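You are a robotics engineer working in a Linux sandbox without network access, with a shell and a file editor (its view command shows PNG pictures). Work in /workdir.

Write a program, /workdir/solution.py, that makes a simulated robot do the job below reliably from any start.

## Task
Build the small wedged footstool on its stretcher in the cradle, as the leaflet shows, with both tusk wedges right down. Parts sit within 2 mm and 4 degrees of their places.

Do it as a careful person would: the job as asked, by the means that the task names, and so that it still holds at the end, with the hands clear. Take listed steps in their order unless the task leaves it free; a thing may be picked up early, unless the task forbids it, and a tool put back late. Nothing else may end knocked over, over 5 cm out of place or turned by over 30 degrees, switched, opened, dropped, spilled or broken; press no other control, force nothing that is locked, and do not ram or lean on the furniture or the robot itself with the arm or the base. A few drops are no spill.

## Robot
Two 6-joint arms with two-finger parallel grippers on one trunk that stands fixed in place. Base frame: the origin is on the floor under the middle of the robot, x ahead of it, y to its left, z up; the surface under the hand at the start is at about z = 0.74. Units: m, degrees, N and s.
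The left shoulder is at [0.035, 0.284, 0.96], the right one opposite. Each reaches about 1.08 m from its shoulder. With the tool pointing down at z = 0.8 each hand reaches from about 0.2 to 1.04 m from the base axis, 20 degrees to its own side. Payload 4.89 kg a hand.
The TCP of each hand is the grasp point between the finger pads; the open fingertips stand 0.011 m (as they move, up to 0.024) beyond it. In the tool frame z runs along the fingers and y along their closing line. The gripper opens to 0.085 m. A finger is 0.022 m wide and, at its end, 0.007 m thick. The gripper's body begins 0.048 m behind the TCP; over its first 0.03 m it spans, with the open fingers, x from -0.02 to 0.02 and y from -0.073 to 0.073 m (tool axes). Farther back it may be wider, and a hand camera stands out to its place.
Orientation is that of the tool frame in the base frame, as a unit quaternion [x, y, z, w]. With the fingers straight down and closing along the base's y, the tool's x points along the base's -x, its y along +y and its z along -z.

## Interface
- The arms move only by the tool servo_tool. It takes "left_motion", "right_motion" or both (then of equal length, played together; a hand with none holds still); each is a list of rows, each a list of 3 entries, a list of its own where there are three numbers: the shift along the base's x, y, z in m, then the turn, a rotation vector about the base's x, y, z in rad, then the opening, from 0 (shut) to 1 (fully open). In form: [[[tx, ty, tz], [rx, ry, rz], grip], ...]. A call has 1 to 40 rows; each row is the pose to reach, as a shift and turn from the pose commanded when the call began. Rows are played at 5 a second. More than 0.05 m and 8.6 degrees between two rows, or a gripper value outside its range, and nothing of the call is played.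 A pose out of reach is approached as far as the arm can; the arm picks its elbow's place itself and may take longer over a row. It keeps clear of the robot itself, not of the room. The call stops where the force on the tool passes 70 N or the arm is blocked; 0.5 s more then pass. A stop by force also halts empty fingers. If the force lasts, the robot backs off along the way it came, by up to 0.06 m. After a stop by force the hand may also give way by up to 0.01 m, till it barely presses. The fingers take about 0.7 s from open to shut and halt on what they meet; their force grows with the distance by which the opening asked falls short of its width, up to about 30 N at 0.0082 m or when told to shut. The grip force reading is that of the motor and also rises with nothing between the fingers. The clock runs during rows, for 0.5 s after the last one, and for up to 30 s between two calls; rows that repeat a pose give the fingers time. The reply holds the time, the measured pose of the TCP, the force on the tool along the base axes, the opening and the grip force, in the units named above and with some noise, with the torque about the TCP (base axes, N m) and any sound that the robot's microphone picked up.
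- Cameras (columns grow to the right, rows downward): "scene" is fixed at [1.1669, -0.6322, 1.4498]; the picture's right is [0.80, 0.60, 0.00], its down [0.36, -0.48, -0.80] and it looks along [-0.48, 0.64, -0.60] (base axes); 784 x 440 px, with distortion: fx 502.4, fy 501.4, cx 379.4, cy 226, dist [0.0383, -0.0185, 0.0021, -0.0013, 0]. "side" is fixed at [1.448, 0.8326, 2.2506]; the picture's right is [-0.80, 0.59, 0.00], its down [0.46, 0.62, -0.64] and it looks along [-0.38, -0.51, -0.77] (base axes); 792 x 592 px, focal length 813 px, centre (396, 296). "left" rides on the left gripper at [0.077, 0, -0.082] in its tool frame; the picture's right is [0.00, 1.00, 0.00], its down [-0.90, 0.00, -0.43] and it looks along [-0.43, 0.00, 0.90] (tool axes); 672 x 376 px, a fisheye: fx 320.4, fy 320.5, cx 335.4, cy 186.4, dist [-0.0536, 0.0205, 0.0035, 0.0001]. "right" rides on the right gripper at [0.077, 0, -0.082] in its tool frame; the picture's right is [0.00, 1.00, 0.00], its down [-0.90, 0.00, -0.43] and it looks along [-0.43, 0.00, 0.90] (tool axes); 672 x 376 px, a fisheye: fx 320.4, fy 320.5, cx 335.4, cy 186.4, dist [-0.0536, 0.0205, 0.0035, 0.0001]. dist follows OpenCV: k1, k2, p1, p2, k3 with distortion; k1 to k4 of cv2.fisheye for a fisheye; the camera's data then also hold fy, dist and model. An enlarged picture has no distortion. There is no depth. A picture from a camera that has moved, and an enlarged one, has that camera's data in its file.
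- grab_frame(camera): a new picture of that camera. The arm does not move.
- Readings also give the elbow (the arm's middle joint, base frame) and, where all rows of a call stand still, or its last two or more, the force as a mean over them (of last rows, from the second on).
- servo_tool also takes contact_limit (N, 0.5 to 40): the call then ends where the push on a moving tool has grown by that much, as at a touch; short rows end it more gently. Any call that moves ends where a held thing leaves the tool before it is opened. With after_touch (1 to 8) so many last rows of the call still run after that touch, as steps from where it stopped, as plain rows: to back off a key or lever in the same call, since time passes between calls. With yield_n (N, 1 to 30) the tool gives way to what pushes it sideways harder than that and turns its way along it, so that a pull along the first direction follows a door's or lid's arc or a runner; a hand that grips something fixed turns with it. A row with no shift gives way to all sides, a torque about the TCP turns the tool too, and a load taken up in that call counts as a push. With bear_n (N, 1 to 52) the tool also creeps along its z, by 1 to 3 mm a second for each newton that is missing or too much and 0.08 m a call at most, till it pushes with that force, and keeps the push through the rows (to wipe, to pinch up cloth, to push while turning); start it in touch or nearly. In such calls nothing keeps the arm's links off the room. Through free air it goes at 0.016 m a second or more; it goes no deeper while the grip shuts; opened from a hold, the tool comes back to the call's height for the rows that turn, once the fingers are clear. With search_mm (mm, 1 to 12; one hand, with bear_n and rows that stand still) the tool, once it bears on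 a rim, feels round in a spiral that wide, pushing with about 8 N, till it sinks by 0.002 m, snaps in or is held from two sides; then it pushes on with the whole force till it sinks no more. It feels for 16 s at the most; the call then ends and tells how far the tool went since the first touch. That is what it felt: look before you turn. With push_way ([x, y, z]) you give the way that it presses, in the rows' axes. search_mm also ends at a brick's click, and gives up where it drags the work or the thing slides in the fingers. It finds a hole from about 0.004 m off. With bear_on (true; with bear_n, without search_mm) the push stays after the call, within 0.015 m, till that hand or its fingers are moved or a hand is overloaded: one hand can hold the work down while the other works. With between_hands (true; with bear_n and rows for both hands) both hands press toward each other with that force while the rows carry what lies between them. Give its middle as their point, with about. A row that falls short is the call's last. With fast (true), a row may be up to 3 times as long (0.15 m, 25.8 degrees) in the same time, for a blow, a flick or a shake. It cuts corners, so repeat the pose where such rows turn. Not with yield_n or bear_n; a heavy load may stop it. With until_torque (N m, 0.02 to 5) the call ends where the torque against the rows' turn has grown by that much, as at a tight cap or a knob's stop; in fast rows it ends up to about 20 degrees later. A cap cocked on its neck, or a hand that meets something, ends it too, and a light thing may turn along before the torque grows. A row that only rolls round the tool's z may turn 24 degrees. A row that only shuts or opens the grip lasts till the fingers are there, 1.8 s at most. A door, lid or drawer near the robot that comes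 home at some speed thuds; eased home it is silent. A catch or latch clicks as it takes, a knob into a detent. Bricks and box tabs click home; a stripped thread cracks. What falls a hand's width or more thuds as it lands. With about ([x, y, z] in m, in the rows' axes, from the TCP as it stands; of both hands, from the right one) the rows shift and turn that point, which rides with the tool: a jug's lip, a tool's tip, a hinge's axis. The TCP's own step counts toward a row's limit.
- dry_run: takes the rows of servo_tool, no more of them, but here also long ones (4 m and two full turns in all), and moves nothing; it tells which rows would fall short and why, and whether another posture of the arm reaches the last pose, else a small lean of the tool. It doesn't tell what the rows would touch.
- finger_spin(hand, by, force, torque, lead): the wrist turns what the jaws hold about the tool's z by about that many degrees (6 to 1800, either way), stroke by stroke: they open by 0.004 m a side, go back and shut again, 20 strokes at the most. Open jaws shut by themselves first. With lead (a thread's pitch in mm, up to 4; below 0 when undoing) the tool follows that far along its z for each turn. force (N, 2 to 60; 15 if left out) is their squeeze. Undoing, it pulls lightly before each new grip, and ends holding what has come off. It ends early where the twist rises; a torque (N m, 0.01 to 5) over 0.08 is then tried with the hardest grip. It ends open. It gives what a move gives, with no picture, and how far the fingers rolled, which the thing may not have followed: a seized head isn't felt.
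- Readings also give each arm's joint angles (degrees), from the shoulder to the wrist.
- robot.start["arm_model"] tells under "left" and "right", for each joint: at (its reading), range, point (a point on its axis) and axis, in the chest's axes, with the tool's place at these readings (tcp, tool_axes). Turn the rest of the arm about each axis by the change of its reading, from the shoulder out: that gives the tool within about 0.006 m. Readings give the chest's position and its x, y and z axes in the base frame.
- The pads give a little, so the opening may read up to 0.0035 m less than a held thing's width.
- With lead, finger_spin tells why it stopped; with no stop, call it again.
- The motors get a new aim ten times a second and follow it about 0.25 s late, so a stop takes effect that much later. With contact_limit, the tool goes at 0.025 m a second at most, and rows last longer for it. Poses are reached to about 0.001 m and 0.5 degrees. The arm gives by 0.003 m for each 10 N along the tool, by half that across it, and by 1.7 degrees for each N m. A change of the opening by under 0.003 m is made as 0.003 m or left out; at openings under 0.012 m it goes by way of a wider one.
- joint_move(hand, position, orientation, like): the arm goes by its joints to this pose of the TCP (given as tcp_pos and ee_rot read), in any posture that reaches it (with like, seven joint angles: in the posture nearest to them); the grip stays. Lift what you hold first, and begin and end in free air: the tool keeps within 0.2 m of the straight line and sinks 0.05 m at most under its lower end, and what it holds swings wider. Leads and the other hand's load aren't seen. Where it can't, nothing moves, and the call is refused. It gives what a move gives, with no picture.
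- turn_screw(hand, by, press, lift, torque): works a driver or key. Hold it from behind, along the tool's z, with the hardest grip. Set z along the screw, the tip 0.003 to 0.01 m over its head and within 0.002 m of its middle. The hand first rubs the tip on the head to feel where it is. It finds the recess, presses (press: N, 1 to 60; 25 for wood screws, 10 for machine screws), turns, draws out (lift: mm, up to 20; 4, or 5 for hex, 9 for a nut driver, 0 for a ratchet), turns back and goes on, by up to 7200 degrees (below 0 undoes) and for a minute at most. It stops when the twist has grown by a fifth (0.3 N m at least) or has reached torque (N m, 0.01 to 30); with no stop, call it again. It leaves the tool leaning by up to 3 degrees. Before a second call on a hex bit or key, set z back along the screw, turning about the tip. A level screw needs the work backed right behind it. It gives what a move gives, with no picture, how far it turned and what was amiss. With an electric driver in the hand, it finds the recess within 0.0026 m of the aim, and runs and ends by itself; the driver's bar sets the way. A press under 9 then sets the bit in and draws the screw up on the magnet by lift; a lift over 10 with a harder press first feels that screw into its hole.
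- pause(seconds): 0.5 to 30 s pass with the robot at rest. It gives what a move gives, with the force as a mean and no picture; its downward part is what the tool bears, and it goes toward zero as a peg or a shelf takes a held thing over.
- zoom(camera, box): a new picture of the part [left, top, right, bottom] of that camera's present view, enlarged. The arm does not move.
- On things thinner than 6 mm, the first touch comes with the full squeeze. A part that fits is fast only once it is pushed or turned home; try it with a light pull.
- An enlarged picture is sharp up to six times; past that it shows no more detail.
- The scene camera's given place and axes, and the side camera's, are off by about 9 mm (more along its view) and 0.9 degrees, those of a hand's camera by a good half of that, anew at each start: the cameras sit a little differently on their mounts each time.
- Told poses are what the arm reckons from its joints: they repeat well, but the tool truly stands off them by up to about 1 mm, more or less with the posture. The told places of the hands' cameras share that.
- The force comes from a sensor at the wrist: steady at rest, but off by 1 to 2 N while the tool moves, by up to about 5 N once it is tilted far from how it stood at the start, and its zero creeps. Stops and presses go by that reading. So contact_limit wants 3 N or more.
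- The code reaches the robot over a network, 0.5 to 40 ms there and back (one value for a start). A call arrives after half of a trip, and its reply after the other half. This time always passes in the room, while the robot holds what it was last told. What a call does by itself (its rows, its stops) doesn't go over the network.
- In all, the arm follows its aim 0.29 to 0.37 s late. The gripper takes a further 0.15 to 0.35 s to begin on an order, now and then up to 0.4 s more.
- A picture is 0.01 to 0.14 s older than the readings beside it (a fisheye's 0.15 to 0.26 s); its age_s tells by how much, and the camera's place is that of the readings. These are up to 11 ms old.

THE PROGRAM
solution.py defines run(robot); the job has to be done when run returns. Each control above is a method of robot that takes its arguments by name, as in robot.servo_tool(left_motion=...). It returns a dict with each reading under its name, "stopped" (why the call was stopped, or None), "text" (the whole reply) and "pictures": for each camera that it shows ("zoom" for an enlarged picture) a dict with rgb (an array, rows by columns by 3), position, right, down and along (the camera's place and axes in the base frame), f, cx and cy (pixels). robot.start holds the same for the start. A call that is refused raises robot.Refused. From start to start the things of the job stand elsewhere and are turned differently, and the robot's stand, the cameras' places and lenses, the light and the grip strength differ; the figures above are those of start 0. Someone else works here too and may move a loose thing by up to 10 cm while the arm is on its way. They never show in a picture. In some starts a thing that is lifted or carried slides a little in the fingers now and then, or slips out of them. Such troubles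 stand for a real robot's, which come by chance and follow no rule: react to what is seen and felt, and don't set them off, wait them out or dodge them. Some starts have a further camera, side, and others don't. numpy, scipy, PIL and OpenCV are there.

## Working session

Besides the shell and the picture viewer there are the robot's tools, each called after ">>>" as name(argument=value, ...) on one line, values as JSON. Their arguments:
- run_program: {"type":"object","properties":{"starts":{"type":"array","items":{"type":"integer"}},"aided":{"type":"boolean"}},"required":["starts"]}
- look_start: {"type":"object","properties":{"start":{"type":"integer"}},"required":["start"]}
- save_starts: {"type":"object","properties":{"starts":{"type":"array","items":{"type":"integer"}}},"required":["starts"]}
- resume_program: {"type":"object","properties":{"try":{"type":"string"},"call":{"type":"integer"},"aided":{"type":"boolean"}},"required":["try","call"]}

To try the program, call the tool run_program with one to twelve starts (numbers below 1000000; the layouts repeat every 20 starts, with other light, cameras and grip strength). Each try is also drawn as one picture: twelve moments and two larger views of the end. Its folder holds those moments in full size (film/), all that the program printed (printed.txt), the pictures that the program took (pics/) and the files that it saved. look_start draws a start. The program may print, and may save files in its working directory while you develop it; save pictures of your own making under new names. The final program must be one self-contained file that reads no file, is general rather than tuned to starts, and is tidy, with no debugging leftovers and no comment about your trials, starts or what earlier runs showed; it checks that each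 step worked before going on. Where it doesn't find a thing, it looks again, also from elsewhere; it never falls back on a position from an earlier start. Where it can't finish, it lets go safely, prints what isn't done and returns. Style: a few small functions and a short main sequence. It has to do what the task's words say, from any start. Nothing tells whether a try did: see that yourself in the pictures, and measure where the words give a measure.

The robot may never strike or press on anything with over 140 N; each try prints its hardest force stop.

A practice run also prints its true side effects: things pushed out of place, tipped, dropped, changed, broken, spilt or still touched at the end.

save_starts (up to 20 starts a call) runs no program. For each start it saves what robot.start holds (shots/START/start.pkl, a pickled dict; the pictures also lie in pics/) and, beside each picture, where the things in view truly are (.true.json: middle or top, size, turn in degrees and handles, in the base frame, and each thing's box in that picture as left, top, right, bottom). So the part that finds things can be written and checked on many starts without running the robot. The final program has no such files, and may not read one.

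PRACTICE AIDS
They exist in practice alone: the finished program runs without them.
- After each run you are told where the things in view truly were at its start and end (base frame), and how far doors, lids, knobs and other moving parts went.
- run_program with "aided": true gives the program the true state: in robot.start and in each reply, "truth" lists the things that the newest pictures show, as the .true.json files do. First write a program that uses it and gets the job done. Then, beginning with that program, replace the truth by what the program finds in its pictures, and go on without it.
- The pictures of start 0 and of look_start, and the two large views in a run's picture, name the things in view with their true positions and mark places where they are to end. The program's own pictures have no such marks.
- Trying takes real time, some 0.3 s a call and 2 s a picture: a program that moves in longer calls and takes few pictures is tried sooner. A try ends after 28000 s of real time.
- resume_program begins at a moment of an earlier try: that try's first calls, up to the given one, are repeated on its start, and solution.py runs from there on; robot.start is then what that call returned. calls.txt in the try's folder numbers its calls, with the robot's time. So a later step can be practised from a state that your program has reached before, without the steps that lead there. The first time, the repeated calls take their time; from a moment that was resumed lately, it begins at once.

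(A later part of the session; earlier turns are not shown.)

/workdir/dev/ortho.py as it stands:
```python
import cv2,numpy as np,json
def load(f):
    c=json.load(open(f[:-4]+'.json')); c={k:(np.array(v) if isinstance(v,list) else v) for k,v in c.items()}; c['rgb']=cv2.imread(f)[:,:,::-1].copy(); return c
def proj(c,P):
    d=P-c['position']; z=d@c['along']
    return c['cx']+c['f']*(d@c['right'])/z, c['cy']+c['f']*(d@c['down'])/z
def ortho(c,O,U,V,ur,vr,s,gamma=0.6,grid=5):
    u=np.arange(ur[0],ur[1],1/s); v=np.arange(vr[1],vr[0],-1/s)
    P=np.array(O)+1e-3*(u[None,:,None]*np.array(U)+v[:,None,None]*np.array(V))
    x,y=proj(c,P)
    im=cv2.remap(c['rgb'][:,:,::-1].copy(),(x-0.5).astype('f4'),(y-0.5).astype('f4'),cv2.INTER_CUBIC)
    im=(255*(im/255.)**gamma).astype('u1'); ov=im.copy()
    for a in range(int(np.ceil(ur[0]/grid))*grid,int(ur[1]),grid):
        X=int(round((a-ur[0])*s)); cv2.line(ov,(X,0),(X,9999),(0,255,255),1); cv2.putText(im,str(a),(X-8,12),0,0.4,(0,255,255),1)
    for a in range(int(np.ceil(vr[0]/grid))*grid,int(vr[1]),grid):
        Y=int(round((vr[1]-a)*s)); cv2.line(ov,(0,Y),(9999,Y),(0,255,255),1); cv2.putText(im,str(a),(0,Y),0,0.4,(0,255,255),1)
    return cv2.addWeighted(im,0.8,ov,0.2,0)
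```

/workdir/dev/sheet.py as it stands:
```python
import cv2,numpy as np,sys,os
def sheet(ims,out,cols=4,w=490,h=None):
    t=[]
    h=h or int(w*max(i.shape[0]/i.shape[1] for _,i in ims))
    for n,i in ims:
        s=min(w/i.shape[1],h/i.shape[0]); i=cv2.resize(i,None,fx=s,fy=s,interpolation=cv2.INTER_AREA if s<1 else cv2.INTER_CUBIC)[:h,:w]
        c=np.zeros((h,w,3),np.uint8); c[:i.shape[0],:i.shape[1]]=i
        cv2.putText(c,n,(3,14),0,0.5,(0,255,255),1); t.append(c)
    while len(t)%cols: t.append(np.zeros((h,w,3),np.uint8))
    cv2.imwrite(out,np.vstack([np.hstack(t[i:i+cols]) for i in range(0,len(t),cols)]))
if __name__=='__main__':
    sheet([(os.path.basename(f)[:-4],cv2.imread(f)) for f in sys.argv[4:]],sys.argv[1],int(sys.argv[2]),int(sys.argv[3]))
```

```bash
cd /workdir; mkdir -p src; cat > src/10_geometry.py <<'E'
"""Builds the wedged footstool: both ends onto the stretcher, both tusk wedges, then the seat.

Solid models of the parts are fitted to the edges in the cameras' pictures; the same models serve to
choose grasps and paths. Poses are 4 x 4 matrices in metres, the models' corners are in millimetres.
"""
from functools import lru_cache
from itertools import combinations, product

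import cv2
import numpy as np
from scipy.ndimage import maximum_filter1d
from scipy.spatial import ConvexHull
from scipy.spatial.transform import Rotation

MM = 0.001
RNG = np.random.default_rng(0)


class Mishap(Exception):
    """A step did not go as it should."""


# ---------------------------------------------------------------- geometry

def pose(place=(0, 0, 0), turn=(0, 0, 0)):
    """The pose with this place and this rotation vector (degrees)."""
    result = np.eye(4)
    result[:3, :3] = Rotation.from_rotvec(turn, degrees=True).as_matrix()
    result[:3, 3] = place
    return result


def shift(x=0, y=0, z=0):
    return pose(np.array([x, y, z]) * MM)


def turn(x=0, y=0, z=0):
    return pose(turn=(x, y, z))


def inv(at):
    return np.linalg.inv(at)


def apply(at, points):
    """Points carried by one pose, or by each of a stack of poses."""
    return np.atleast_2d(points) @ np.swapaxes(at[..., :3, :3], -1, -2) + at[..., None, :3, 3]


def turn_of(at):
    return Rotation.from_matrix(at[..., :3, :3]).as_rotvec(degrees=True)


def nudged(at, step):
    """The pose shifted by step[:3] (m) and turned about its own origin by step[3:] (rad)."""
    result = np.broadcast_to(at, step.shape[:-1] + (4, 4)).copy()
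    result[..., :3, :3] = Rotation.from_rotvec(step[..., 3:]).as_matrix() @ result[..., :3, :3]
    result[..., :3, 3] += step[..., :3]
    return result


def apart(a, b):
    """Distance (mm) and angle (degrees) between two poses."""
    return np.linalg.norm(a[:3, 3] - b[:3, 3]) / MM, np.linalg.norm(turn_of(inv(a) @ b))


def unit(vectors):
    return vectors / (np.linalg.norm(vectors, axis=-1, keepdims=True) + 1e-12)


def leeway(x, y, z, roll, pitch, yaw):
    """How far a pose may be off, from millimetres and degrees."""
    return np.r_[np.array([x, y, z]) * MM, np.radians([roll, pitch, yaw])]


class Shape:
    """A union of convex solids, with points sampled along its edges and over its skin."""

    def __init__(self, solids, spacing):
        self.solids = [np.array(corners, float) * MM for corners in solids]
        hulls = [ConvexHull(corners) for corners in self.solids]
        self.planes = [np.unique(hull.equations.round(8), axis=0) for hull in hulls]
        self.corners = np.vstack(self.solids)
        self.size = np.ptp(self.corners, axis=0).max()
        self.edges, self.tangents = self._sample_edges(spacing * MM)
        self.skin, self.normals = self._sample_skin(hulls)

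    def distance(self, points):
        """Roughly how far outside the shape the points lie; negative inside."""
        return np.min([(points @ p[:, :3].T + p[:, 3]).max(-1) for p in self.planes], axis=0)

    def hides(self, eye, points):
        """Which of the points the shape hides from the eye."""
        hidden = np.zeros(len(points), bool)
        for planes in self.planes:
            start = planes[:, :3] @ eye + planes[:, 3] + 0.05 * MM
            rate = (points - eye) @ planes[:, :3].T + 1e-12
            enters = np.where(rate < 0, -start / rate, 0).max(1, initial=0)
            leaves = np.where(rate > 0, -start / rate, 1).min(1, initial=1)
            hidden |= enters < leaves
        return hidden

    def _sample_edges(self, spacing):
        points, tangents = [], []
        for corners, planes in zip(self.solids, self.planes):
            on_face = np.abs(corners @ planes[:, :3].T + planes[:, 3]).T < 1e-6
            for first, second in combinations(on_face, 2):
                shared = np.unique(corners[first & second], axis=0)
                if len(shared) > 1:
                    run = shared[-1] - shared[0]
                    count = int(np.linalg.norm(run) / spacing + 0.5)
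                    points += [shared[0] + run * (i + 0.5) / count for i in range(count)]
                    tangents += [unit(run)] * count
        points, tangents = np.array(points), np.array(tangents)
        across = unit(np.cross(tangents, [0.31, 0.53, 0.79]))
        angles = np.linspace(0, np.pi, 8, endpoint=False)[:, None, None]
        ring = 0.05 * MM * (np.cos(angles) * across + np.sin(angles) * np.cross(tangents, across))
        ahead, behind = self.distance(points + ring) < 0, self.distance(points - ring) < 0
        crease = (ahead == behind).any(0) & ~(ahead & behind).all(0)
        return points[crease], tangents[crease]

    def _sample_skin(self, hulls, count=1500):
        triangles = np.vstack([hull.points[hull.simplices] for hull in hulls])
        normals = np.vstack([hull.equations[:, :3] for hull in hulls])
        sides = triangles[:, 1:] - triangles[:, :1]
        areas = np.linalg.norm(np.cross(sides[:, 0], sides[:, 1]), axis=1)
        drawn = RNG.choice(len(areas), count, p=areas / areas.sum())
        points = np.einsum('nk,nkd->nd', RNG.dirichlet([1, 1, 1], count), triangles[drawn])
        outer = self.distance(points + 0.1 * MM * normals[drawn]) > 0
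        return points[outer], normals[drawn][outer]


E
cat > src/20_models.py <<'E'
# ---------------------------------------------------------------- models

def box(x, y, z):
    """Corners of a box; each extent is a pair of bounds or a half width."""
    return list(product(*[(-e, e) if np.isscalar(e) else e for e in (x, y, z)]))


def mirrored(axis, *solids):
    flip = np.where(np.arange(3) == axis, -1, 1)
    return [np.array(solid) * sign for solid in solids for sign in (1, flip)]


STRETCHER = Shape([box(75, 12, 24)] + mirrored(
    0, box((75, 91), 12, 15), *mirrored(1, box((91, 109.4), (4.4, 12), 15)),
    box((109.4, 125), 12, 15) + box((128,), 10, 13)), spacing=3)
END = Shape([box(9, 12.4, (-50, -13.4)), box(9, 12.4, (17.4, 56))] + mirrored(
    1, box(9, (12.4, 30), (-50, 56)), box(9, (30, 60), (-74, 56)),
    box(9, (23, 45), (56, 71)) + box(7, (25, 43), (74,))), spacing=4)
SEAT = Shape(mirrored(1, box(45, (18, 62), 8)) + mirrored(
    0, box((45, 74.6), 62, 8), box((93.4, 120), 62, 8), box((74.6, 93.4), 22.6, 8),
    *mirrored(1, box((74.6, 93.4), (45.4, 62), 8))), spacing=4)
WEDGE = Shape([box(9.5, 8, (13.5, 33.5)),
               box((-9.5, 7), 4, (13.5,)) + box((-9.5, 1.5), 4, (-30.5,)) + box((-8, 0), 2.5, (-33.5,))], spacing=2)

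JIG = Shape([box(170, 430, (-12, 0)),
             box((-42.5, 2.5), 45, (0, 52)), box((-42.5, -32.5), 45, (52, 74)), box((-7.5, 2.5), 45, (52, 74)),
             box((64, 96), (-318, -202), (0, 50)),
             box((-145, -15), (-283, -275), (0, 12)), box((-145, -15), (-255, -247), (0, 12)),
             box((-123, -115), (225, 355), (0, 12)), box((-95, -87), (225, 355), (0, 12)),
             box((-10, 100), (220, 230), (0, 12)), box((-10, 100), (360, 370), (0, 12))], spacing=8)


def fingertip(gap):
    """How far the fingertips stand beyond the TCP at this opening (mm)."""
    return np.sqrt(57 ** 2 - (gap / 2 - 5) ** 2) * 0.92 - 28.5


@lru_cache
def hand_shape(gap):
    """Gripper, camera and wrist in the tool frame, at this opening (whole mm)."""
    pad, tip = gap / 2, fingertip(gap)
    knuckle = 58 + gap * 0.18
    wrist = [(44 * np.cos(a), 44 * np.sin(a), z) for a in np.arange(8) * np.pi / 4 for z in (-78, -290)]
    return Shape(mirrored(1, box(11, (pad, pad + 7.5), (tip - 38, tip - 4)) + box(7, (pad, pad + 7.5), (tip,)),
                          box(7.5, (pad + 7.5, pad + 13), (tip - 7,)) + box(7.5, (pad + 7.5, pad + 18), (tip - 38,)),
                          box(18, (pad + 1, pad + 30), (tip - 36,)) + box(20, (4, knuckle), (-48, -78)))
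                 + [box(20, 40, (-48, -78)), wrist, box((55, 102), 20, (-86, -135)), box((-62, -20), 22, (-72, -120))],
                 spacing=4)


E
cat > src/30_vision.py <<'E'
# ---------------------------------------------------------------- vision

class Body:
    """A shape at a pose: in the base frame, or in the tool frame of the arm that holds it."""

    def __init__(self, name, shape, at=None, holder=None):
        self.name, self.shape, self.at, self.holder = name, shape, at, holder

    def placed(self, tools=None):
        """The pose in the base frame, now or with the tools as they stood for a picture."""
        if self.holder is None:
            return self.at
        return (tools[self.holder] if tools else self.holder.tool) @ self.at


class Camera:
    """What is known of how a camera sits on its mount."""

    def __init__(self, name, doubt):
        self.name, self.error, self.certainty = name, np.zeros(6), np.diag(doubt ** -2.0)


class View:
    """An undistorted picture, with the hands as they stood when it was taken."""

    def __init__(self, camera, picture, arms):
        self.camera, self.focal = camera, picture['f']
        self.centre = np.array([picture['cx'], picture['cy']]) - 0.5
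        self.image = cv2.GaussianBlur(np.asarray(picture['rgb'], np.float32), (0, 0), 1.0)
        self.told = pose(picture['position'])
        axes = np.column_stack([picture[key] for key in ('right', 'down', 'along')])
        self.told[:3, :3] = Rotation.from_matrix(axes).as_matrix()
        self.tools = {arm: arm.tool for arm in arms}
        self.hands = [Body('hand', hand_shape(round(arm.gap)), arm.tool) for arm in arms]
        self.sway = np.zeros(6)

    @property
    def at(self):
        return self.told @ nudged(np.eye(4), self.camera.error + self.sway)

    def project(self, points):
        local = apply(inv(self.at), points)
        return self.focal * local[..., :2] / np.maximum(local[..., 2:], 0.01) + self.centre

    def sees(self, points, bodies):
        """Which points lie in the picture, hidden by neither a body nor a hand."""
        pixels = self.project(points)
        seen = ((pixels > 6) & (pixels < np.array(self.image.shape[1::-1]) - 7)).all(1)
        for body in bodies + self.hands:
            back = inv(body.placed(self.tools))
            seen[seen] = ~body.shape.hides((back @ self.at)[:3, 3], apply(back, points[seen]))
        return seen

    def edge_offsets(self, pixels, normals, reach):
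        """Offset (px) of the likeliest edge along each normal within its reach, and its clarity (0 to 1)."""
        steps = np.arange(-int(reach.max()) - 3, int(reach.max()) + 4)
        along = normals[:, ::-1] * [1, -1]
        lines = pixels[:, None] + steps[:, None] * normals[:, None]
        colours = np.mean([cv2.remap(self.image, (lines + k * along[:, None]).astype(np.float32), None,
                                     cv2.INTER_LINEAR, borderMode=cv2.BORDER_REPLICATE) for k in (-3, -1, 1, 3)], 0)
        slope = np.linalg.norm(colours[:, 2:] - colours[:, :-2], axis=2)
        before, here, after = slope[:, :-2], slope[:, 1:-1], slope[:, 2:]
        offsets = steps[2:-2] + 0.5 * (after - before) / np.maximum(2 * here - before - after, 1e-6)
        contrast = here / (np.linalg.norm(colours[:, 2:-2], axis=2) + 60)
        clarity = contrast ** 2 / (contrast ** 2 + 0.04 ** 2)
        clarity *= (here >= before) & (here > after) & (np.abs(offsets) < reach[:, None])
        best = np.arange(len(pixels)), np.argmax(clarity * np.exp(-(offsets / reach[:, None]) ** 2), axis=1)
        return offsets[best] * (clarity[best] > 0), clarity[best]

    def match(self, body, chosen, reach):
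        """Matches chosen edge points: misses (m), clarities, a pixel's size there (m), and how the misses
        depend on a nudge of the body and of the camera."""
        placed, eye = body.placed(self.tools), self.at
        points = apply(placed, body.shape.edges[chosen])
        local = apply(inv(eye), points)
        across = unit(np.cross(local, body.shape.tangents[chosen] @ placed[:3, :3].T @ eye[:3, :3]))
        pixel = local[:, 2] / self.focal * np.linalg.norm(across[:, :2], axis=1) + 1e-9
        offsets, clarity = self.edge_offsets(self.project(points), unit(across[:, :2]), np.clip(reach / pixel, 2, 80))
        frame = eye[:3, :3].T @ placed[:3, :3] @ body.at[:3, :3].T
        lever = body.shape.edges[chosen] @ body.at[:3, :3].T
        by_body = np.hstack([across @ frame, np.cross(lever, across @ frame)])
        return offsets * pixel, clarity, pixel, by_body, -np.hstack([across, np.cross(local, across)])

    def visible_edges(self, body, scene):
        points = apply(body.placed(self.tools), body.shape.edges)
        return np.flatnonzero(self.sees(points, scene if body in scene else scene + [body]))


SWAY = leeway(0.25, 0.25, 0.25, 0.03, 0.03, 0.03)


def fit(views, free, scene, reaches=(4, 2.5, 1.5, 0.8), calibrate=False):
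    """Fits the bodies in free (body: leeway) to the pictures' edges, looking for them within ever shorter
    reaches (mm). With calibrate, the cameras' mounts are fitted along with them."""
    cameras = list(dict.fromkeys(view.camera for view in views)) if calibrate else []
    slots = {item: np.arange(6) + 6 * i for i, item in enumerate([*free, *views, *cameras])}
    prior = np.zeros((6 * len(slots),) * 2)
    for item, slot in slots.items():
        prior[np.ix_(slot, slot)] = item.certainty if item in cameras else np.diag(free.get(item, SWAY) ** -2.0)
    moved = np.zeros(len(prior))
    for view in views:
        view.sway = np.zeros(6)
    for reach in np.array(reaches) * MM:
        pairs = [(view, body, view.visible_edges(body, scene)) for view in views for body in free]
        for _ in range(3):
            normal, pull = prior.copy(), -prior @ moved
            for view, body, chosen in (pair for pair in pairs if len(pair[2])):
                miss, clarity, pixel, by_body, by_camera = view.match(body, chosen, reach)
                items = [body, view] + [view.camera] * calibrate
                slot = np.concatenate([slots[item] for item in items])
                rows = np.hstack([by_body] + [by_camera] * (len(items) - 1))
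                scale = np.maximum(reach / 2.5, 0.8 * pixel)
                weight = clarity / (1 + (miss / scale) ** 2) ** 2 / (1.5 * scale) ** 2
                normal[np.ix_(slot, slot)] += rows.T * weight @ rows
                pull[slot] += rows.T @ (weight * miss)
            step = np.linalg.solve(normal, pull)
            moved += step
            for body in free:
                body.at = nudged(body.at, step[slots[body]])
            for view in views:
                view.sway = view.sway + step[slots[view]]
            for camera in cameras:
                camera.error = camera.error + step[slots[camera]]
    return {camera: inv(inv(normal)[np.ix_(slots[camera], slots[camera])]) for camera in cameras}


def support(views, body, scene):
    """The share of the body's visible edges that the pictures confirm."""
    votes = [np.zeros(10)]
    for view in views:
        chosen = view.visible_edges(body, scene)
        if len(chosen):
            miss, clarity, pixel, _, _ = view.match(body, chosen, 0.8 * MM)
            votes.append(clarity * np.exp(-(miss / np.maximum(0.5 * MM, 1.2 * pixel)) ** 2))
    return np.concatenate(votes).mean()


E
cat > dev/off.py <<'E'
import glob,json,sys,os,pickle,time
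sys.path.insert(0,'/workdir/dev')
exec(''.join(open(f).read() for f in sorted(glob.glob('/workdir/src/*.py'))))
from ortho import load
from sheet import sheet
np.set_printoptions(precision=2,suppress=True,linewidth=200)
def show(at): return np.r_[at[:3,3]/MM,turn_of(at)]
def err(e): return np.r_[e[:3]/MM,np.degrees(e[3:])]
def overlay(v,bodies,scene,k=1,crop=None,allpts=False,gamma=0.8):
    im=(255*(np.clip(v.image[:,:,::-1],0,255)/255)**gamma).astype('u1'); im=cv2.resize(im,None,fx=k,fy=k,interpolation=cv2.INTER_CUBIC); P=[]
    for b in bodies:
        ch=np.arange(len(b.shape.edges)) if allpts else v.visible_edges(b,scene)
        if not len(ch): continue
        miss,cl,px,_,_=v.match(b,ch,0.8*MM)
        p=(v.project(apply(b.placed(v.tools),b.shape.edges[ch]))+0.5)*k-0.5; P.append(p)
        for q,m,c,x in zip(p,miss,cl,px):
            if abs(q).max()<1e4: cv2.circle(im,(int(q[0]*16),int(q[1]*16)),16,(0,255,0) if c>0.3 and abs(m)<max(0.4*MM,x) else (0,0,255),-1,cv2.LINE_AA,4)
    if crop and P:
        P=np.vstack(P); a=np.maximum(P.min(0)-crop,0).astype(int); b=(P.max(0)+crop).astype(int); im=im[a[1]:b[1],a[0]:b[0]]
    return im
E
cat > dev/t1.py <<'E'
exec(open('/workdir/dev/off.py').read())
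class A: pass
MOUNT=np.eye(4); MOUNT[:3,:3]=Rotation.from_matrix(np.array([[0,1,0],[-0.9028,0,-0.43],[-0.43,0,0.9028]]).T).as_matrix(); MOUNT[:3,3]=[0.0772,0,-0.081]
cams={n:Camera(n,leeway(5,5,5,.6,.6,.6)*(2 if n[0]=='s' else 1)) for n in ['left','right','scene','side']}
def hv(f,c,gap=85):
    p=load(f); v=View(cams[c],p,[])
    if c[0]=='s': return v
    a=A(); a.tool=v.told@inv(MOUNT); a.gap=gap; v=View(cams[c],p,[a]); v.arm=a; return v
d='runs/003_start0/pics/%03d_zoom.png'
VR=[hv(d%i,'right') for i in range(8,69,5)]; VL=[hv(d%i,'left') for i in (75,81,86,90,95,100,105,110,114)]
d='runs/002_start0/pics/%03d_zoom.png'
VS=[hv(d%i,'scene') for i in (6,7,8,9)]; VD=[hv(d%i,'side') for i in (11,12,13)]
B=lambda n,s,p,y:Body(n,s,pose(p,(0,0,y)))
scene=[B('jig',JIG,[.76,-.03,.752],0),B('str',STRETCHER,[.74,-.03,.828],90),B('e0',END,[.68,-.295,.826],90),B('e1',END,[.655,.26,.826],0),B('seat',SEAT,[.805,.265,.772],90),B('w0',WEDGE,[.84,-.32,.7885],90),B('w1',WEDGE,[.84,-.26,.7885],90)]
T=leeway(.01,.01,.01,.001,.001,.001)
for V in (VR,VL,VS,VD):
    t=time.time()
    fit(V,{b:T for b in scene[1:]},scene,((25,25,18,18) if V[0].camera.name[0]=='s' else ())+(12,8,8,5,3,2,1,.6),True)
    print(V[0].camera.name,err(V[0].camera.error),[round(support(V,b,scene),2) for b in scene],time.time()-t)
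if __name__=='__main__':
    for v in VR+VL: print(err(v.sway),v.focal)
    sheet([('',overlay(v,scene,scene,2)) for v in VS+VD[::2]],'tmp/a.jpg',2,980,600)
E
python3 dev/t1.py
```

```text
right [-5.24  1.77 -0.89 -0.38 -0.04 -0.08] [np.float64(0.53), np.float64(0.69), np.float64(0.73), np.float64(0.64), np.float64(0.85), np.float64(0.69), np.float64(0.68)] 2.678441286087036
left [-0.13  1.63  1.23 -0.03  0.51 -0.15] [np.float64(0.25), np.float64(0.27), np.float64(0.26), np.float64(0.22), np.float64(0.25), np.float64(0.0), np.float64(0.0)] 1.8812966346740723
scene [  6.82  -8.77 -18.69  -0.28   0.48  -0.16] [np.float64(0.47), np.float64(0.68), np.float64(0.76), np.float64(0.79), np.float64(0.79), np.float64(0.74), np.float64(0.75)] 1.1857712268829346
side [ 2.85 -2.05 -3.99 -0.44 -0.2  -0.47] [np.float64(0.59), np.float64(0.65), np.float64(0.73), np.float64(0.76), np.float64(0.82), np.float64(0.61), np.float64(0.59)] 0.9761812686920166
[ 0.29  0.08 -0.04  0.01  0.03  0.  ] 389.3
[-0.16  0.21  0.06 -0.03 -0.02  0.  ] 308.3
[ 0.02  0.33 -0.12 -0.04  0.01  0.01] 308.3
[-0.4   0.05  0.06 -0.01 -0.03 -0.01] 308.3
[-0.52  0.07  0.11  0.01 -0.02  0.  ] 541.0
[-0.02  0.56 -0.01 -0.03 -0.   -0.  ] 541.0
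[ 0.42 -0.09 -0.03  0.    0.02 -0.01] 541.0
[ 0.27 -0.37  0.12  0.02  0.01  0.  ] 541.0
[ 0.18 -0.62  0.11  0.05 -0.    0.  ] 308.3
[ 0.33 -0.29  0.02  0.03  0.04  0.  ] 389.3
[ 0.01  0.12 -0.01 -0.01  0.    0.01] 541.0
[-0.1   0.07 -0.11 -0.02 -0.01  0.  ] 541.0
[-0.33 -0.11 -0.17  0.   -0.03 -0.01] 389.3
[ 0.18 -0.13  0.05  0.01  0.02  0.  ] 389.3
[-0.03  0.34  0.15 -0.02 -0.    0.01] 266.0
[-0.03  0.34  0.11 -0.02  0.   -0.02] 308.3
[-0.06 -0.21 -0.1   0.02 -0.02  0.02] 308.3
[-0.17 -0.01 -0.05 -0.   -0.01  0.01] 541.0
[-0.07 -0.08 -0.06  0.01 -0.   -0.  ] 541.0
[-0.13 -0.07 -0.03  0.01 -0.    0.  ] 541.0
[ 0.28 -0.16  0.04  0.01  0.03 -0.02] 266.0
[ 0.04 -0.02 -0.11  0.   -0.01 -0.01] 308.3
```

View /workdir/tmp/a.jpg

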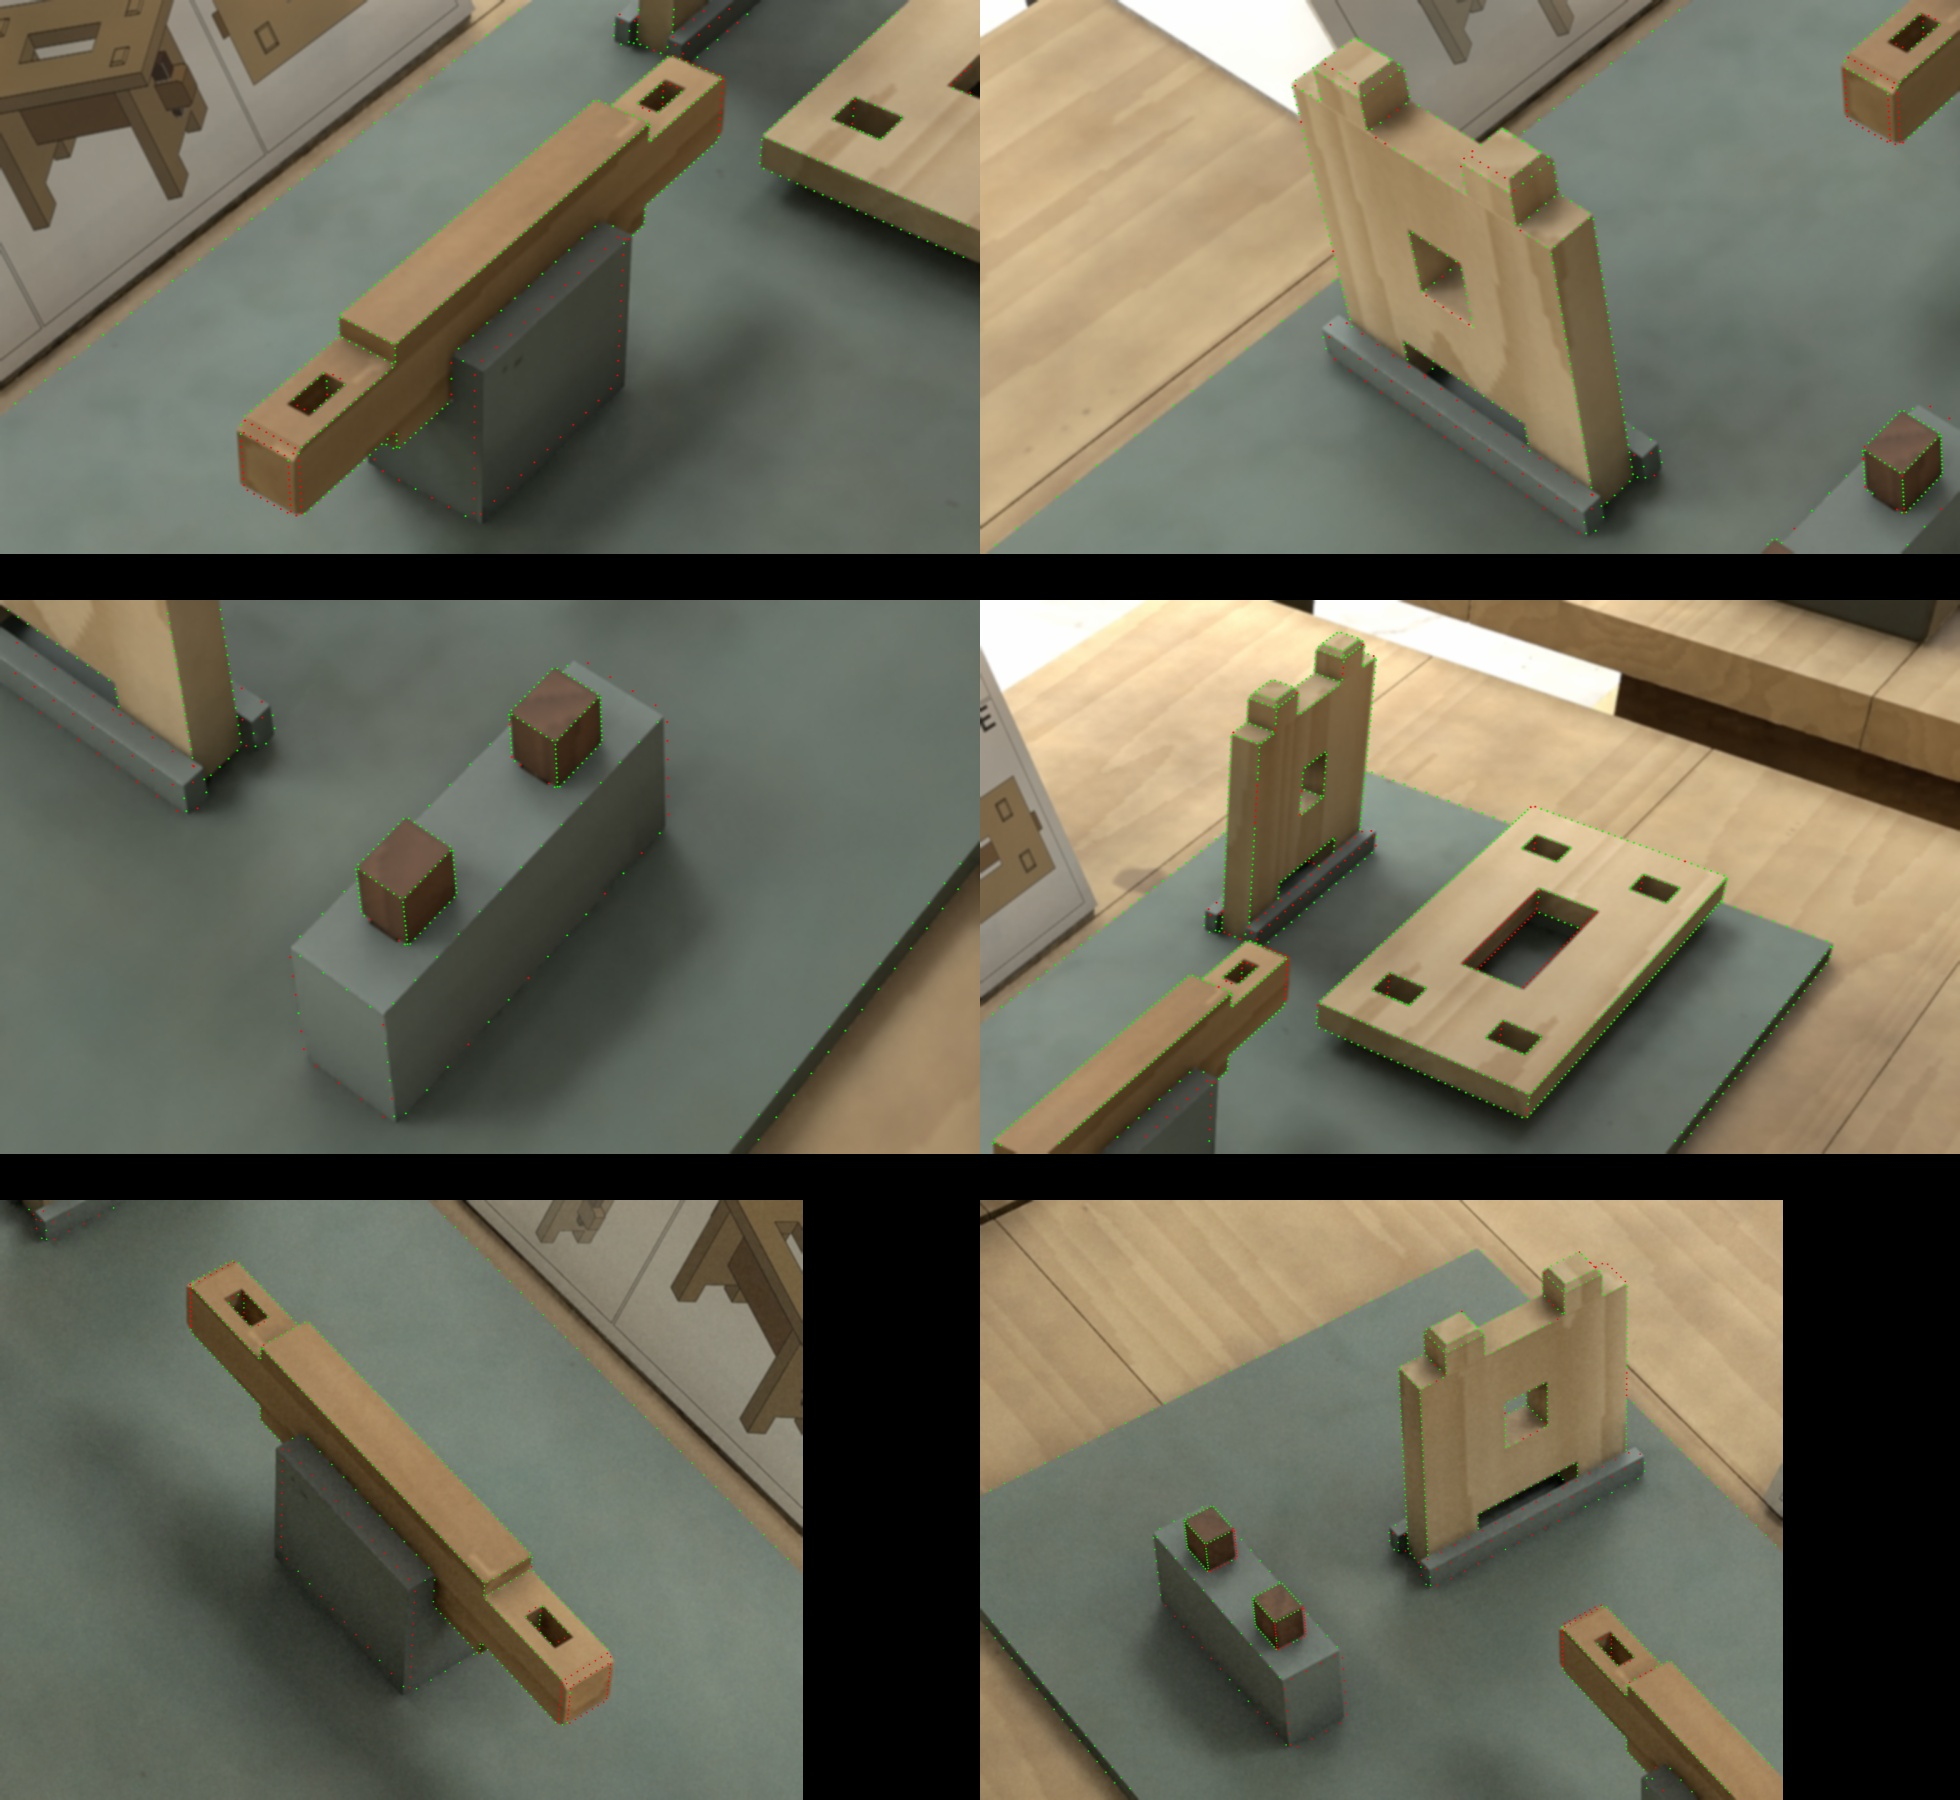

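```bash
cd /workdir; sed -i 's/box(45, (18, 62), 8)/box(45, (19, 62), 8)/; s/box((109.4, 125), 12, 15) + box((128,), 10, 13)/box((109.4, 124), 12, 15) + box((128,), 9.5, 12.5)/' src/20_models.py
python3 - <<'E'
s=open('dev/t1.py').read()
s=s.replace("T=leeway(","cams['left'].error=leeway(5,0,-4,0,0.3,0)\nT=leeway(").replace("[round(support(V,b,scene),2) for b in scene]","np.array([support(V,b,scene) for b in scene])")
s=s[:s.index("if __name__")]
s+='''
def dims(V,bodies,sym,scene,reach=1.6):
    sh=bodies[0].shape; rows=[]; keys={}
    for v in V:
        for b in bodies:
            ch=v.visible_edges(b,scene)
            if not len(ch): continue
            miss,cl,px,J,_=v.match(b,ch,reach*MM); n=J[:,:3]@b.at[:3,:3]
            for i,m,c,x,nn in zip(ch,miss,cl,px,n):
                t=sh.tangents[i]; p=sh.edges[i]/MM
                if abs(t).max()<0.999 or c<0.4: continue
                r={}
                for a in range(3):
                    if abs(t[a])<0.01:
                        k=('xyz'[a],round(abs(p[a]) if a in sym else p[a],2)); keys.setdefault(k,len(keys)); r[keys[k]]=nn[a]*(np.sign(p[a]) if a in sym else 1)
                rows.append((r,m/MM,c/max(x/MM,0.25)**2))
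    A=np.zeros((len(rows),len(keys)))
    for i,(r,_,_) in enumerate(rows):
        for k,x in r.items(): A[i,k]=x
    y=np.array([r[1] for r in rows]); w0=np.array([r[2] for r in rows]); x=np.zeros(len(keys))
    for s in (1.5,1,.6,.4,.3,.3):
        w=w0/(1+((y-A@x)/s)**2)**2; H=A.T*w@A+np.eye(len(keys)); x=np.linalg.solve(H,A.T@(w*y))
    sd=np.sqrt(np.diag(inv(H)))
    print(bodies[0].name,'; '.join(f'{k[0]}{k[1]:g}->{k[1]+x[i]:.1f}'+('?' if sd[i]>0.2 else '') for k,i in sorted(keys.items())))
if __name__=='__main__':
    V=VR+VL+VS+VD
    dims(V,scene[1:2],(0,1,2),scene); dims(V,scene[2:4],(0,1),scene); dims(V,scene[4:5],(0,1,2),scene); dims(V,scene[5:],(1,),scene); dims(V,scene[:1],(),scene,3)
'''
open('dev/t1.py','w').write(s)
E
python3 dev/t1.py
cat > dev/t2.py <<'E'
__name__='x'
exec(open('/workdir/dev/t1.py').read())
d='runs/005_start0/pics/%03d_zoom.png'
DOWN=turn(y=180); out=[]
for i,c,p,yaw,gap in [(22,'left',[.74,-.1,1.06],90,16),(26,'left',[.74,-.1,1.06],0,16),(29,'side',[.74,-.1,1.06],-45,16),(30,'scene',[.74,-.1,1.06],-45,16),(43,'side',[.68,-.295,.872],0,18),(10,'scene',[.84,-.26,.828],90,16)]:
    v=hv(d%i,c); h=Body('h',hand_shape(gap),pose(p,(0,0,yaw))@DOWN); hs=[h]
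    if i in (29,30): hs.append(Body('h',hand_shape(85),pose([.74,0,1.06],(0,0,-90))@DOWN@turn(y=-60)))
    out.append(('',overlay(v,hs,[],2,20,gamma=0.55)))
sheet(out,'tmp/a.jpg',3,640,560)
E
python3 dev/t2.py >/dev/null
```

```text
right [-5.23  1.76 -0.85 -0.38 -0.04 -0.08] [0.53 0.7  0.73 0.64 0.87 0.69 0.68] 2.4900319576263428
left [ 4.12 -0.38 -5.97 -0.35  0.37  0.25] [0.28 0.12 0.03 0.28 0.24 0.   0.  ] 1.735262155532837
scene [  6.72  -8.59 -18.59  -0.27   0.48  -0.16] [0.47 0.71 0.76 0.78 0.87 0.74 0.74] 1.1531929969787598
side [ 2.35 -2.3  -3.74 -0.44 -0.18 -0.48] [0.59 0.67 0.73 0.75 0.92 0.61 0.59] 0.94020676612854
str x75->74.9; x91->92.0; x109.4->110.9; x124->123.6; x128->127.9; y4.4->4.6; y9.5->10.3?; y12->11.9; z12.5->12.0; z15->14.9; z24->23.9
e0 x7->7.0; x9->8.9; y12.4->12.6; y23->22.9; y25->25.0; y30->30.2; y43->42.9; y45->45.1; y60->59.9; z-74->-73.7; z-50->-49.8; z-13.4->-13.5; z17.4->17.7; z56->56.0; z71->70.8; z74->74.2
seat x45->45.0; x74.6->74.7; x93.4->93.6; x120->120.0; y19->19.0; y22.6->22.5; y45.4->45.5; y62->62.0; z8->7.9
w0 x-9.5->-9.6; x9.5->9.1; y8->7.9; z13.5->13.7; z33.5->33.4
jig x-170->-169.8; x-145->-144.9?; x-123->-122.6?; x-115->-115.0?; x-95->-95.3; x-87->-87.6; x-42.5->-43.5?; x-32.5->-32.8; x-15->-15.1; x-7.5->-7.3; x2.5->3.1; x64->64.1; x96->96.0; x170->170.0; y-430->-429.9; y-318->-317.7; y-283->-282.4; y-275->-274.7; y-255->-255.4; y-247->-247.5; y-202->-203.9; y-45->-44.9; y45->44.8; y220->219.4?; y225->225.0?; y355->354.8?; y360->360.0?; y370->370.2?; y430->429.9; z-12->-12.2; z0->-0.0; z12->13.7; z50->49.7; z74->73.9
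```

View /workdir/tmp/a.jpg

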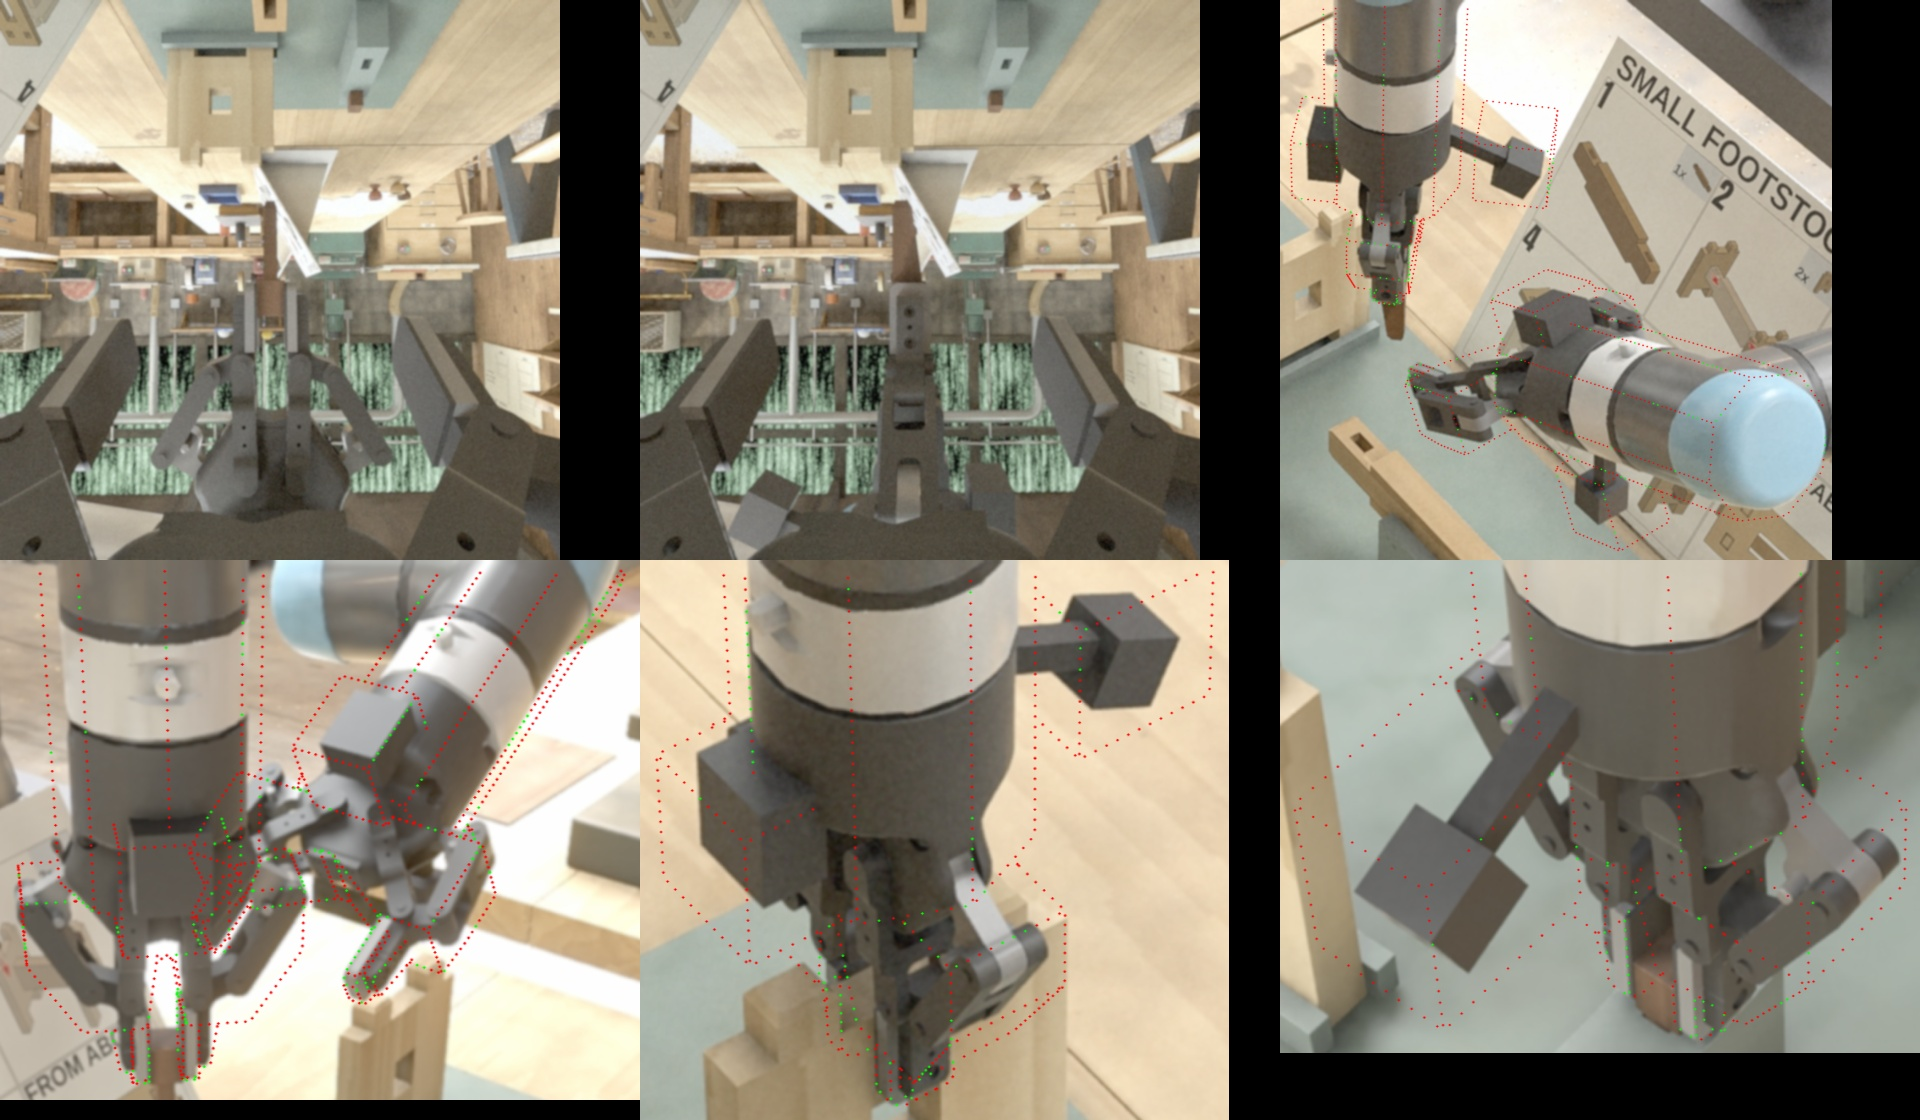

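```bash
cd /workdir; python3 - <<'E'
s=open('src/20_models.py').read()
i=s.index('STRETCHER ='); j=s.index('def fingertip')
s=s[:i]+'''STRETCHER = Shape([box(75, 12, 24)] + mirrored(
    0, box((75, 92), 12, 15), *mirrored(1, box((92, 110.8), (4.5, 12), 15)),
    box((110.8, 124), 12, 15) + box((128,), 9.5, 12.5)), spacing=3)
END = Shape([box(9, 12.5, (-50, -13.5)), box(9, 12.5, (17.5, 56))] + mirrored(
    1, box(9, (12.5, 30), (-50, 56)), box(9, (30, 60), (-74, 56)),
    box(9, (23, 45), (56, 71)) + box(7, (25, 43), (74,))), spacing=4)
SEAT = Shape(mirrored(1, box(45, (19, 62), 8)) + mirrored(
    0, box((45, 74.5), 62, 8), box((93.5, 120), 62, 8), box((74.5, 93.5), 22.5, 8),
    *mirrored(1, box((74.5, 93.5), (45.5, 62), 8))), spacing=4)
WEDGE = Shape([box(9.4, 8, (13.5, 33.5)),
               box((-9.4, 7.3), 4, (13.5,)) + box((-9.4, 1.9), 4, (-29.5,)) + box((-7.9, 0), 2.5, (-33.5,))], spacing=2)

JIG = Shape([box(170, 430, (-12, 0)),
             box((-44.5, 4.5), 45, (0, 52)), box((-44.5, -32.5), 45, (52, 74)), box((-7.5, 4.5), 45, (52, 74)),
             box((64, 96), (-318, -204), (0, 50)),
             box((-145, -15), (-282.5, -274.5), (0, 14)), box((-145, -15), (-255.5, -247.5), (0, 14)),
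             box((-122.5, -114.5), (225, 355), (0, 14)), box((-95.5, -87.5), (225, 355), (0, 14)),
             box((-10, 100), (220, 230), (0, 12)), box((-10, 100), (360, 370), (0, 12))], spacing=8)
LEAFLET = Shape([box((92, 96), 210, (0,)) + box((-32, -28), 210, (265,)), box(96, 180, (0, 3))], spacing=12)
PADS = Shape(mirrored(1, box(11, (42.6, 50.1), (-27, 7)) + box(7, (42.6, 50.1), (11,))), spacing=1)


'''+s[j:]
open('src/20_models.py','w').write(s)
E
sed -i 's/leeway(5,0,-4,0,0.3,0)/leeway(6,5,-5,0,0,0)/; s/(12,8,8,5,3,2,1,.6)/((12,8,8) if V is not VL else ())+(5,5,3,2,1,.6)/' dev/t1.py; python3 dev/t1.py
cat > dev/t2.py <<'E'
__name__='x'
exec(open('/workdir/dev/t1.py').read())
out=[]
for v in (VR[5],VL[5]):
    h=Body('h',PADS,v.arm.tool); v.hands=[]
    out.append(('',overlay(v,[h],[],2,40,gamma=0.5)))
lf=Body('l',LEAFLET,pose([.475,-.025,.74]))
v=hv('runs/002_start0/pics/010_zoom.png','side'); out.append(('',overlay(v,[lf],[],1,30)))
v=hv('runs/006_start0/pics/180_zoom.png','scene'); out.append(('',overlay(v,scene[:1],[],2)[:500,800:]))
d='runs/005_start0/pics/%03d_zoom.png'; ims=[]
for i,yaw in [(21,90),(25,0),(28,-45)]:
    v=hv(d%i,'left'); w=Body('w',WEDGE,pose([.74,-.1,1.0205],(0,0,yaw))); fit([v],{w:leeway(1,.5,1,.1,.1,.1)},[],(2,1,.6)); print(show(w.at)); ims.append(cv2.resize(overlay(v,[w],[],2,gamma=0.5)[100:950,420:800],None,fx=0.6,fy=0.6,interpolation=cv2.INTER_AREA))
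cv2.imwrite('tmp/b.jpg',np.hstack(ims))
sheet(out,'tmp/a.jpg',2,940,420)
E
python3 dev/t2.py | tail -3
```

```text
right [-5.22  1.77 -0.85 -0.37 -0.03 -0.09] [0.61 0.71 0.73 0.67 0.87 0.72 0.71] 3.07705020904541
left [ 6.  5. -5.  0.  0.  0.] [0. 0. 0. 0. 0. 0. 0.] 1.0389304161071777
scene [  6.72  -8.53 -18.53  -0.26   0.48  -0.15] [0.64 0.73 0.77 0.78 0.87 0.75 0.76] 1.301018238067627
side [ 1.63 -2.23 -3.65 -0.44 -0.16 -0.49] [0.7  0.69 0.73 0.76 0.93 0.64 0.61] 1.0513920783996582
str x75->74.9; x92->92.0; x110.8->111.0; x124->123.5; x128->127.9; y4.5->4.6; y9.5->11.4; y12->11.9; z12.5->12.0; z15->14.9; z24->23.9
e0 x7->6.9; x9->8.9; y12.5->12.6; y23->23.0; y25->25.0; y30->30.2; y43->42.9; y45->45.1; y60->59.9; z-74->-73.7; z-50->-49.8; z-13.5->-13.5; z17.5->17.7; z56->56.0; z71->70.8; z74->74.2
seat x45->45.0; x74.5->74.7; x93.5->93.6; x120->119.9; y19->19.0; y22.5->22.5; y45.5->45.5; y62->62.0; z8->7.9
w0 x-9.4->-9.5; x9.4->9.1; y8->7.9; z13.5->13.8; z33.5->33.4
jig x-170->-169.8; x-145->-144.9?; x-122.5->-122.5?; x-114.5->-114.9?; x-95.5->-95.3; x-87.5->-87.6; x-44.5->-45.7; x-32.5->-32.8; x-15->-15.1; x-7.5->-7.4; x4.5->6.0; x64->64.1; x96->96.0; x170->170.0; y-430->-429.9; y-318->-317.6; y-282.5->-282.4; y-274.5->-274.7; y-255.5->-255.4; y-247.5->-247.5; y-204->-204.0; y-45->-44.9; y45->44.9; y220->220.3?; y225->225.0?; y355->354.8?; y360->360.0?; y370->369.7?; y430->429.9; z-12->-12.1; z0->-0.0; z12->12.3?; z14->13.8; z50->49.7; z52->52.2?; z74->73.8
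[ 740.  -100.  1020.5    0.     0.    90. ]
[ 740.  -100.  1020.5    0.     0.     0. ]
[ 740.  -100.  1020.5    0.     0.   -45. ]
```

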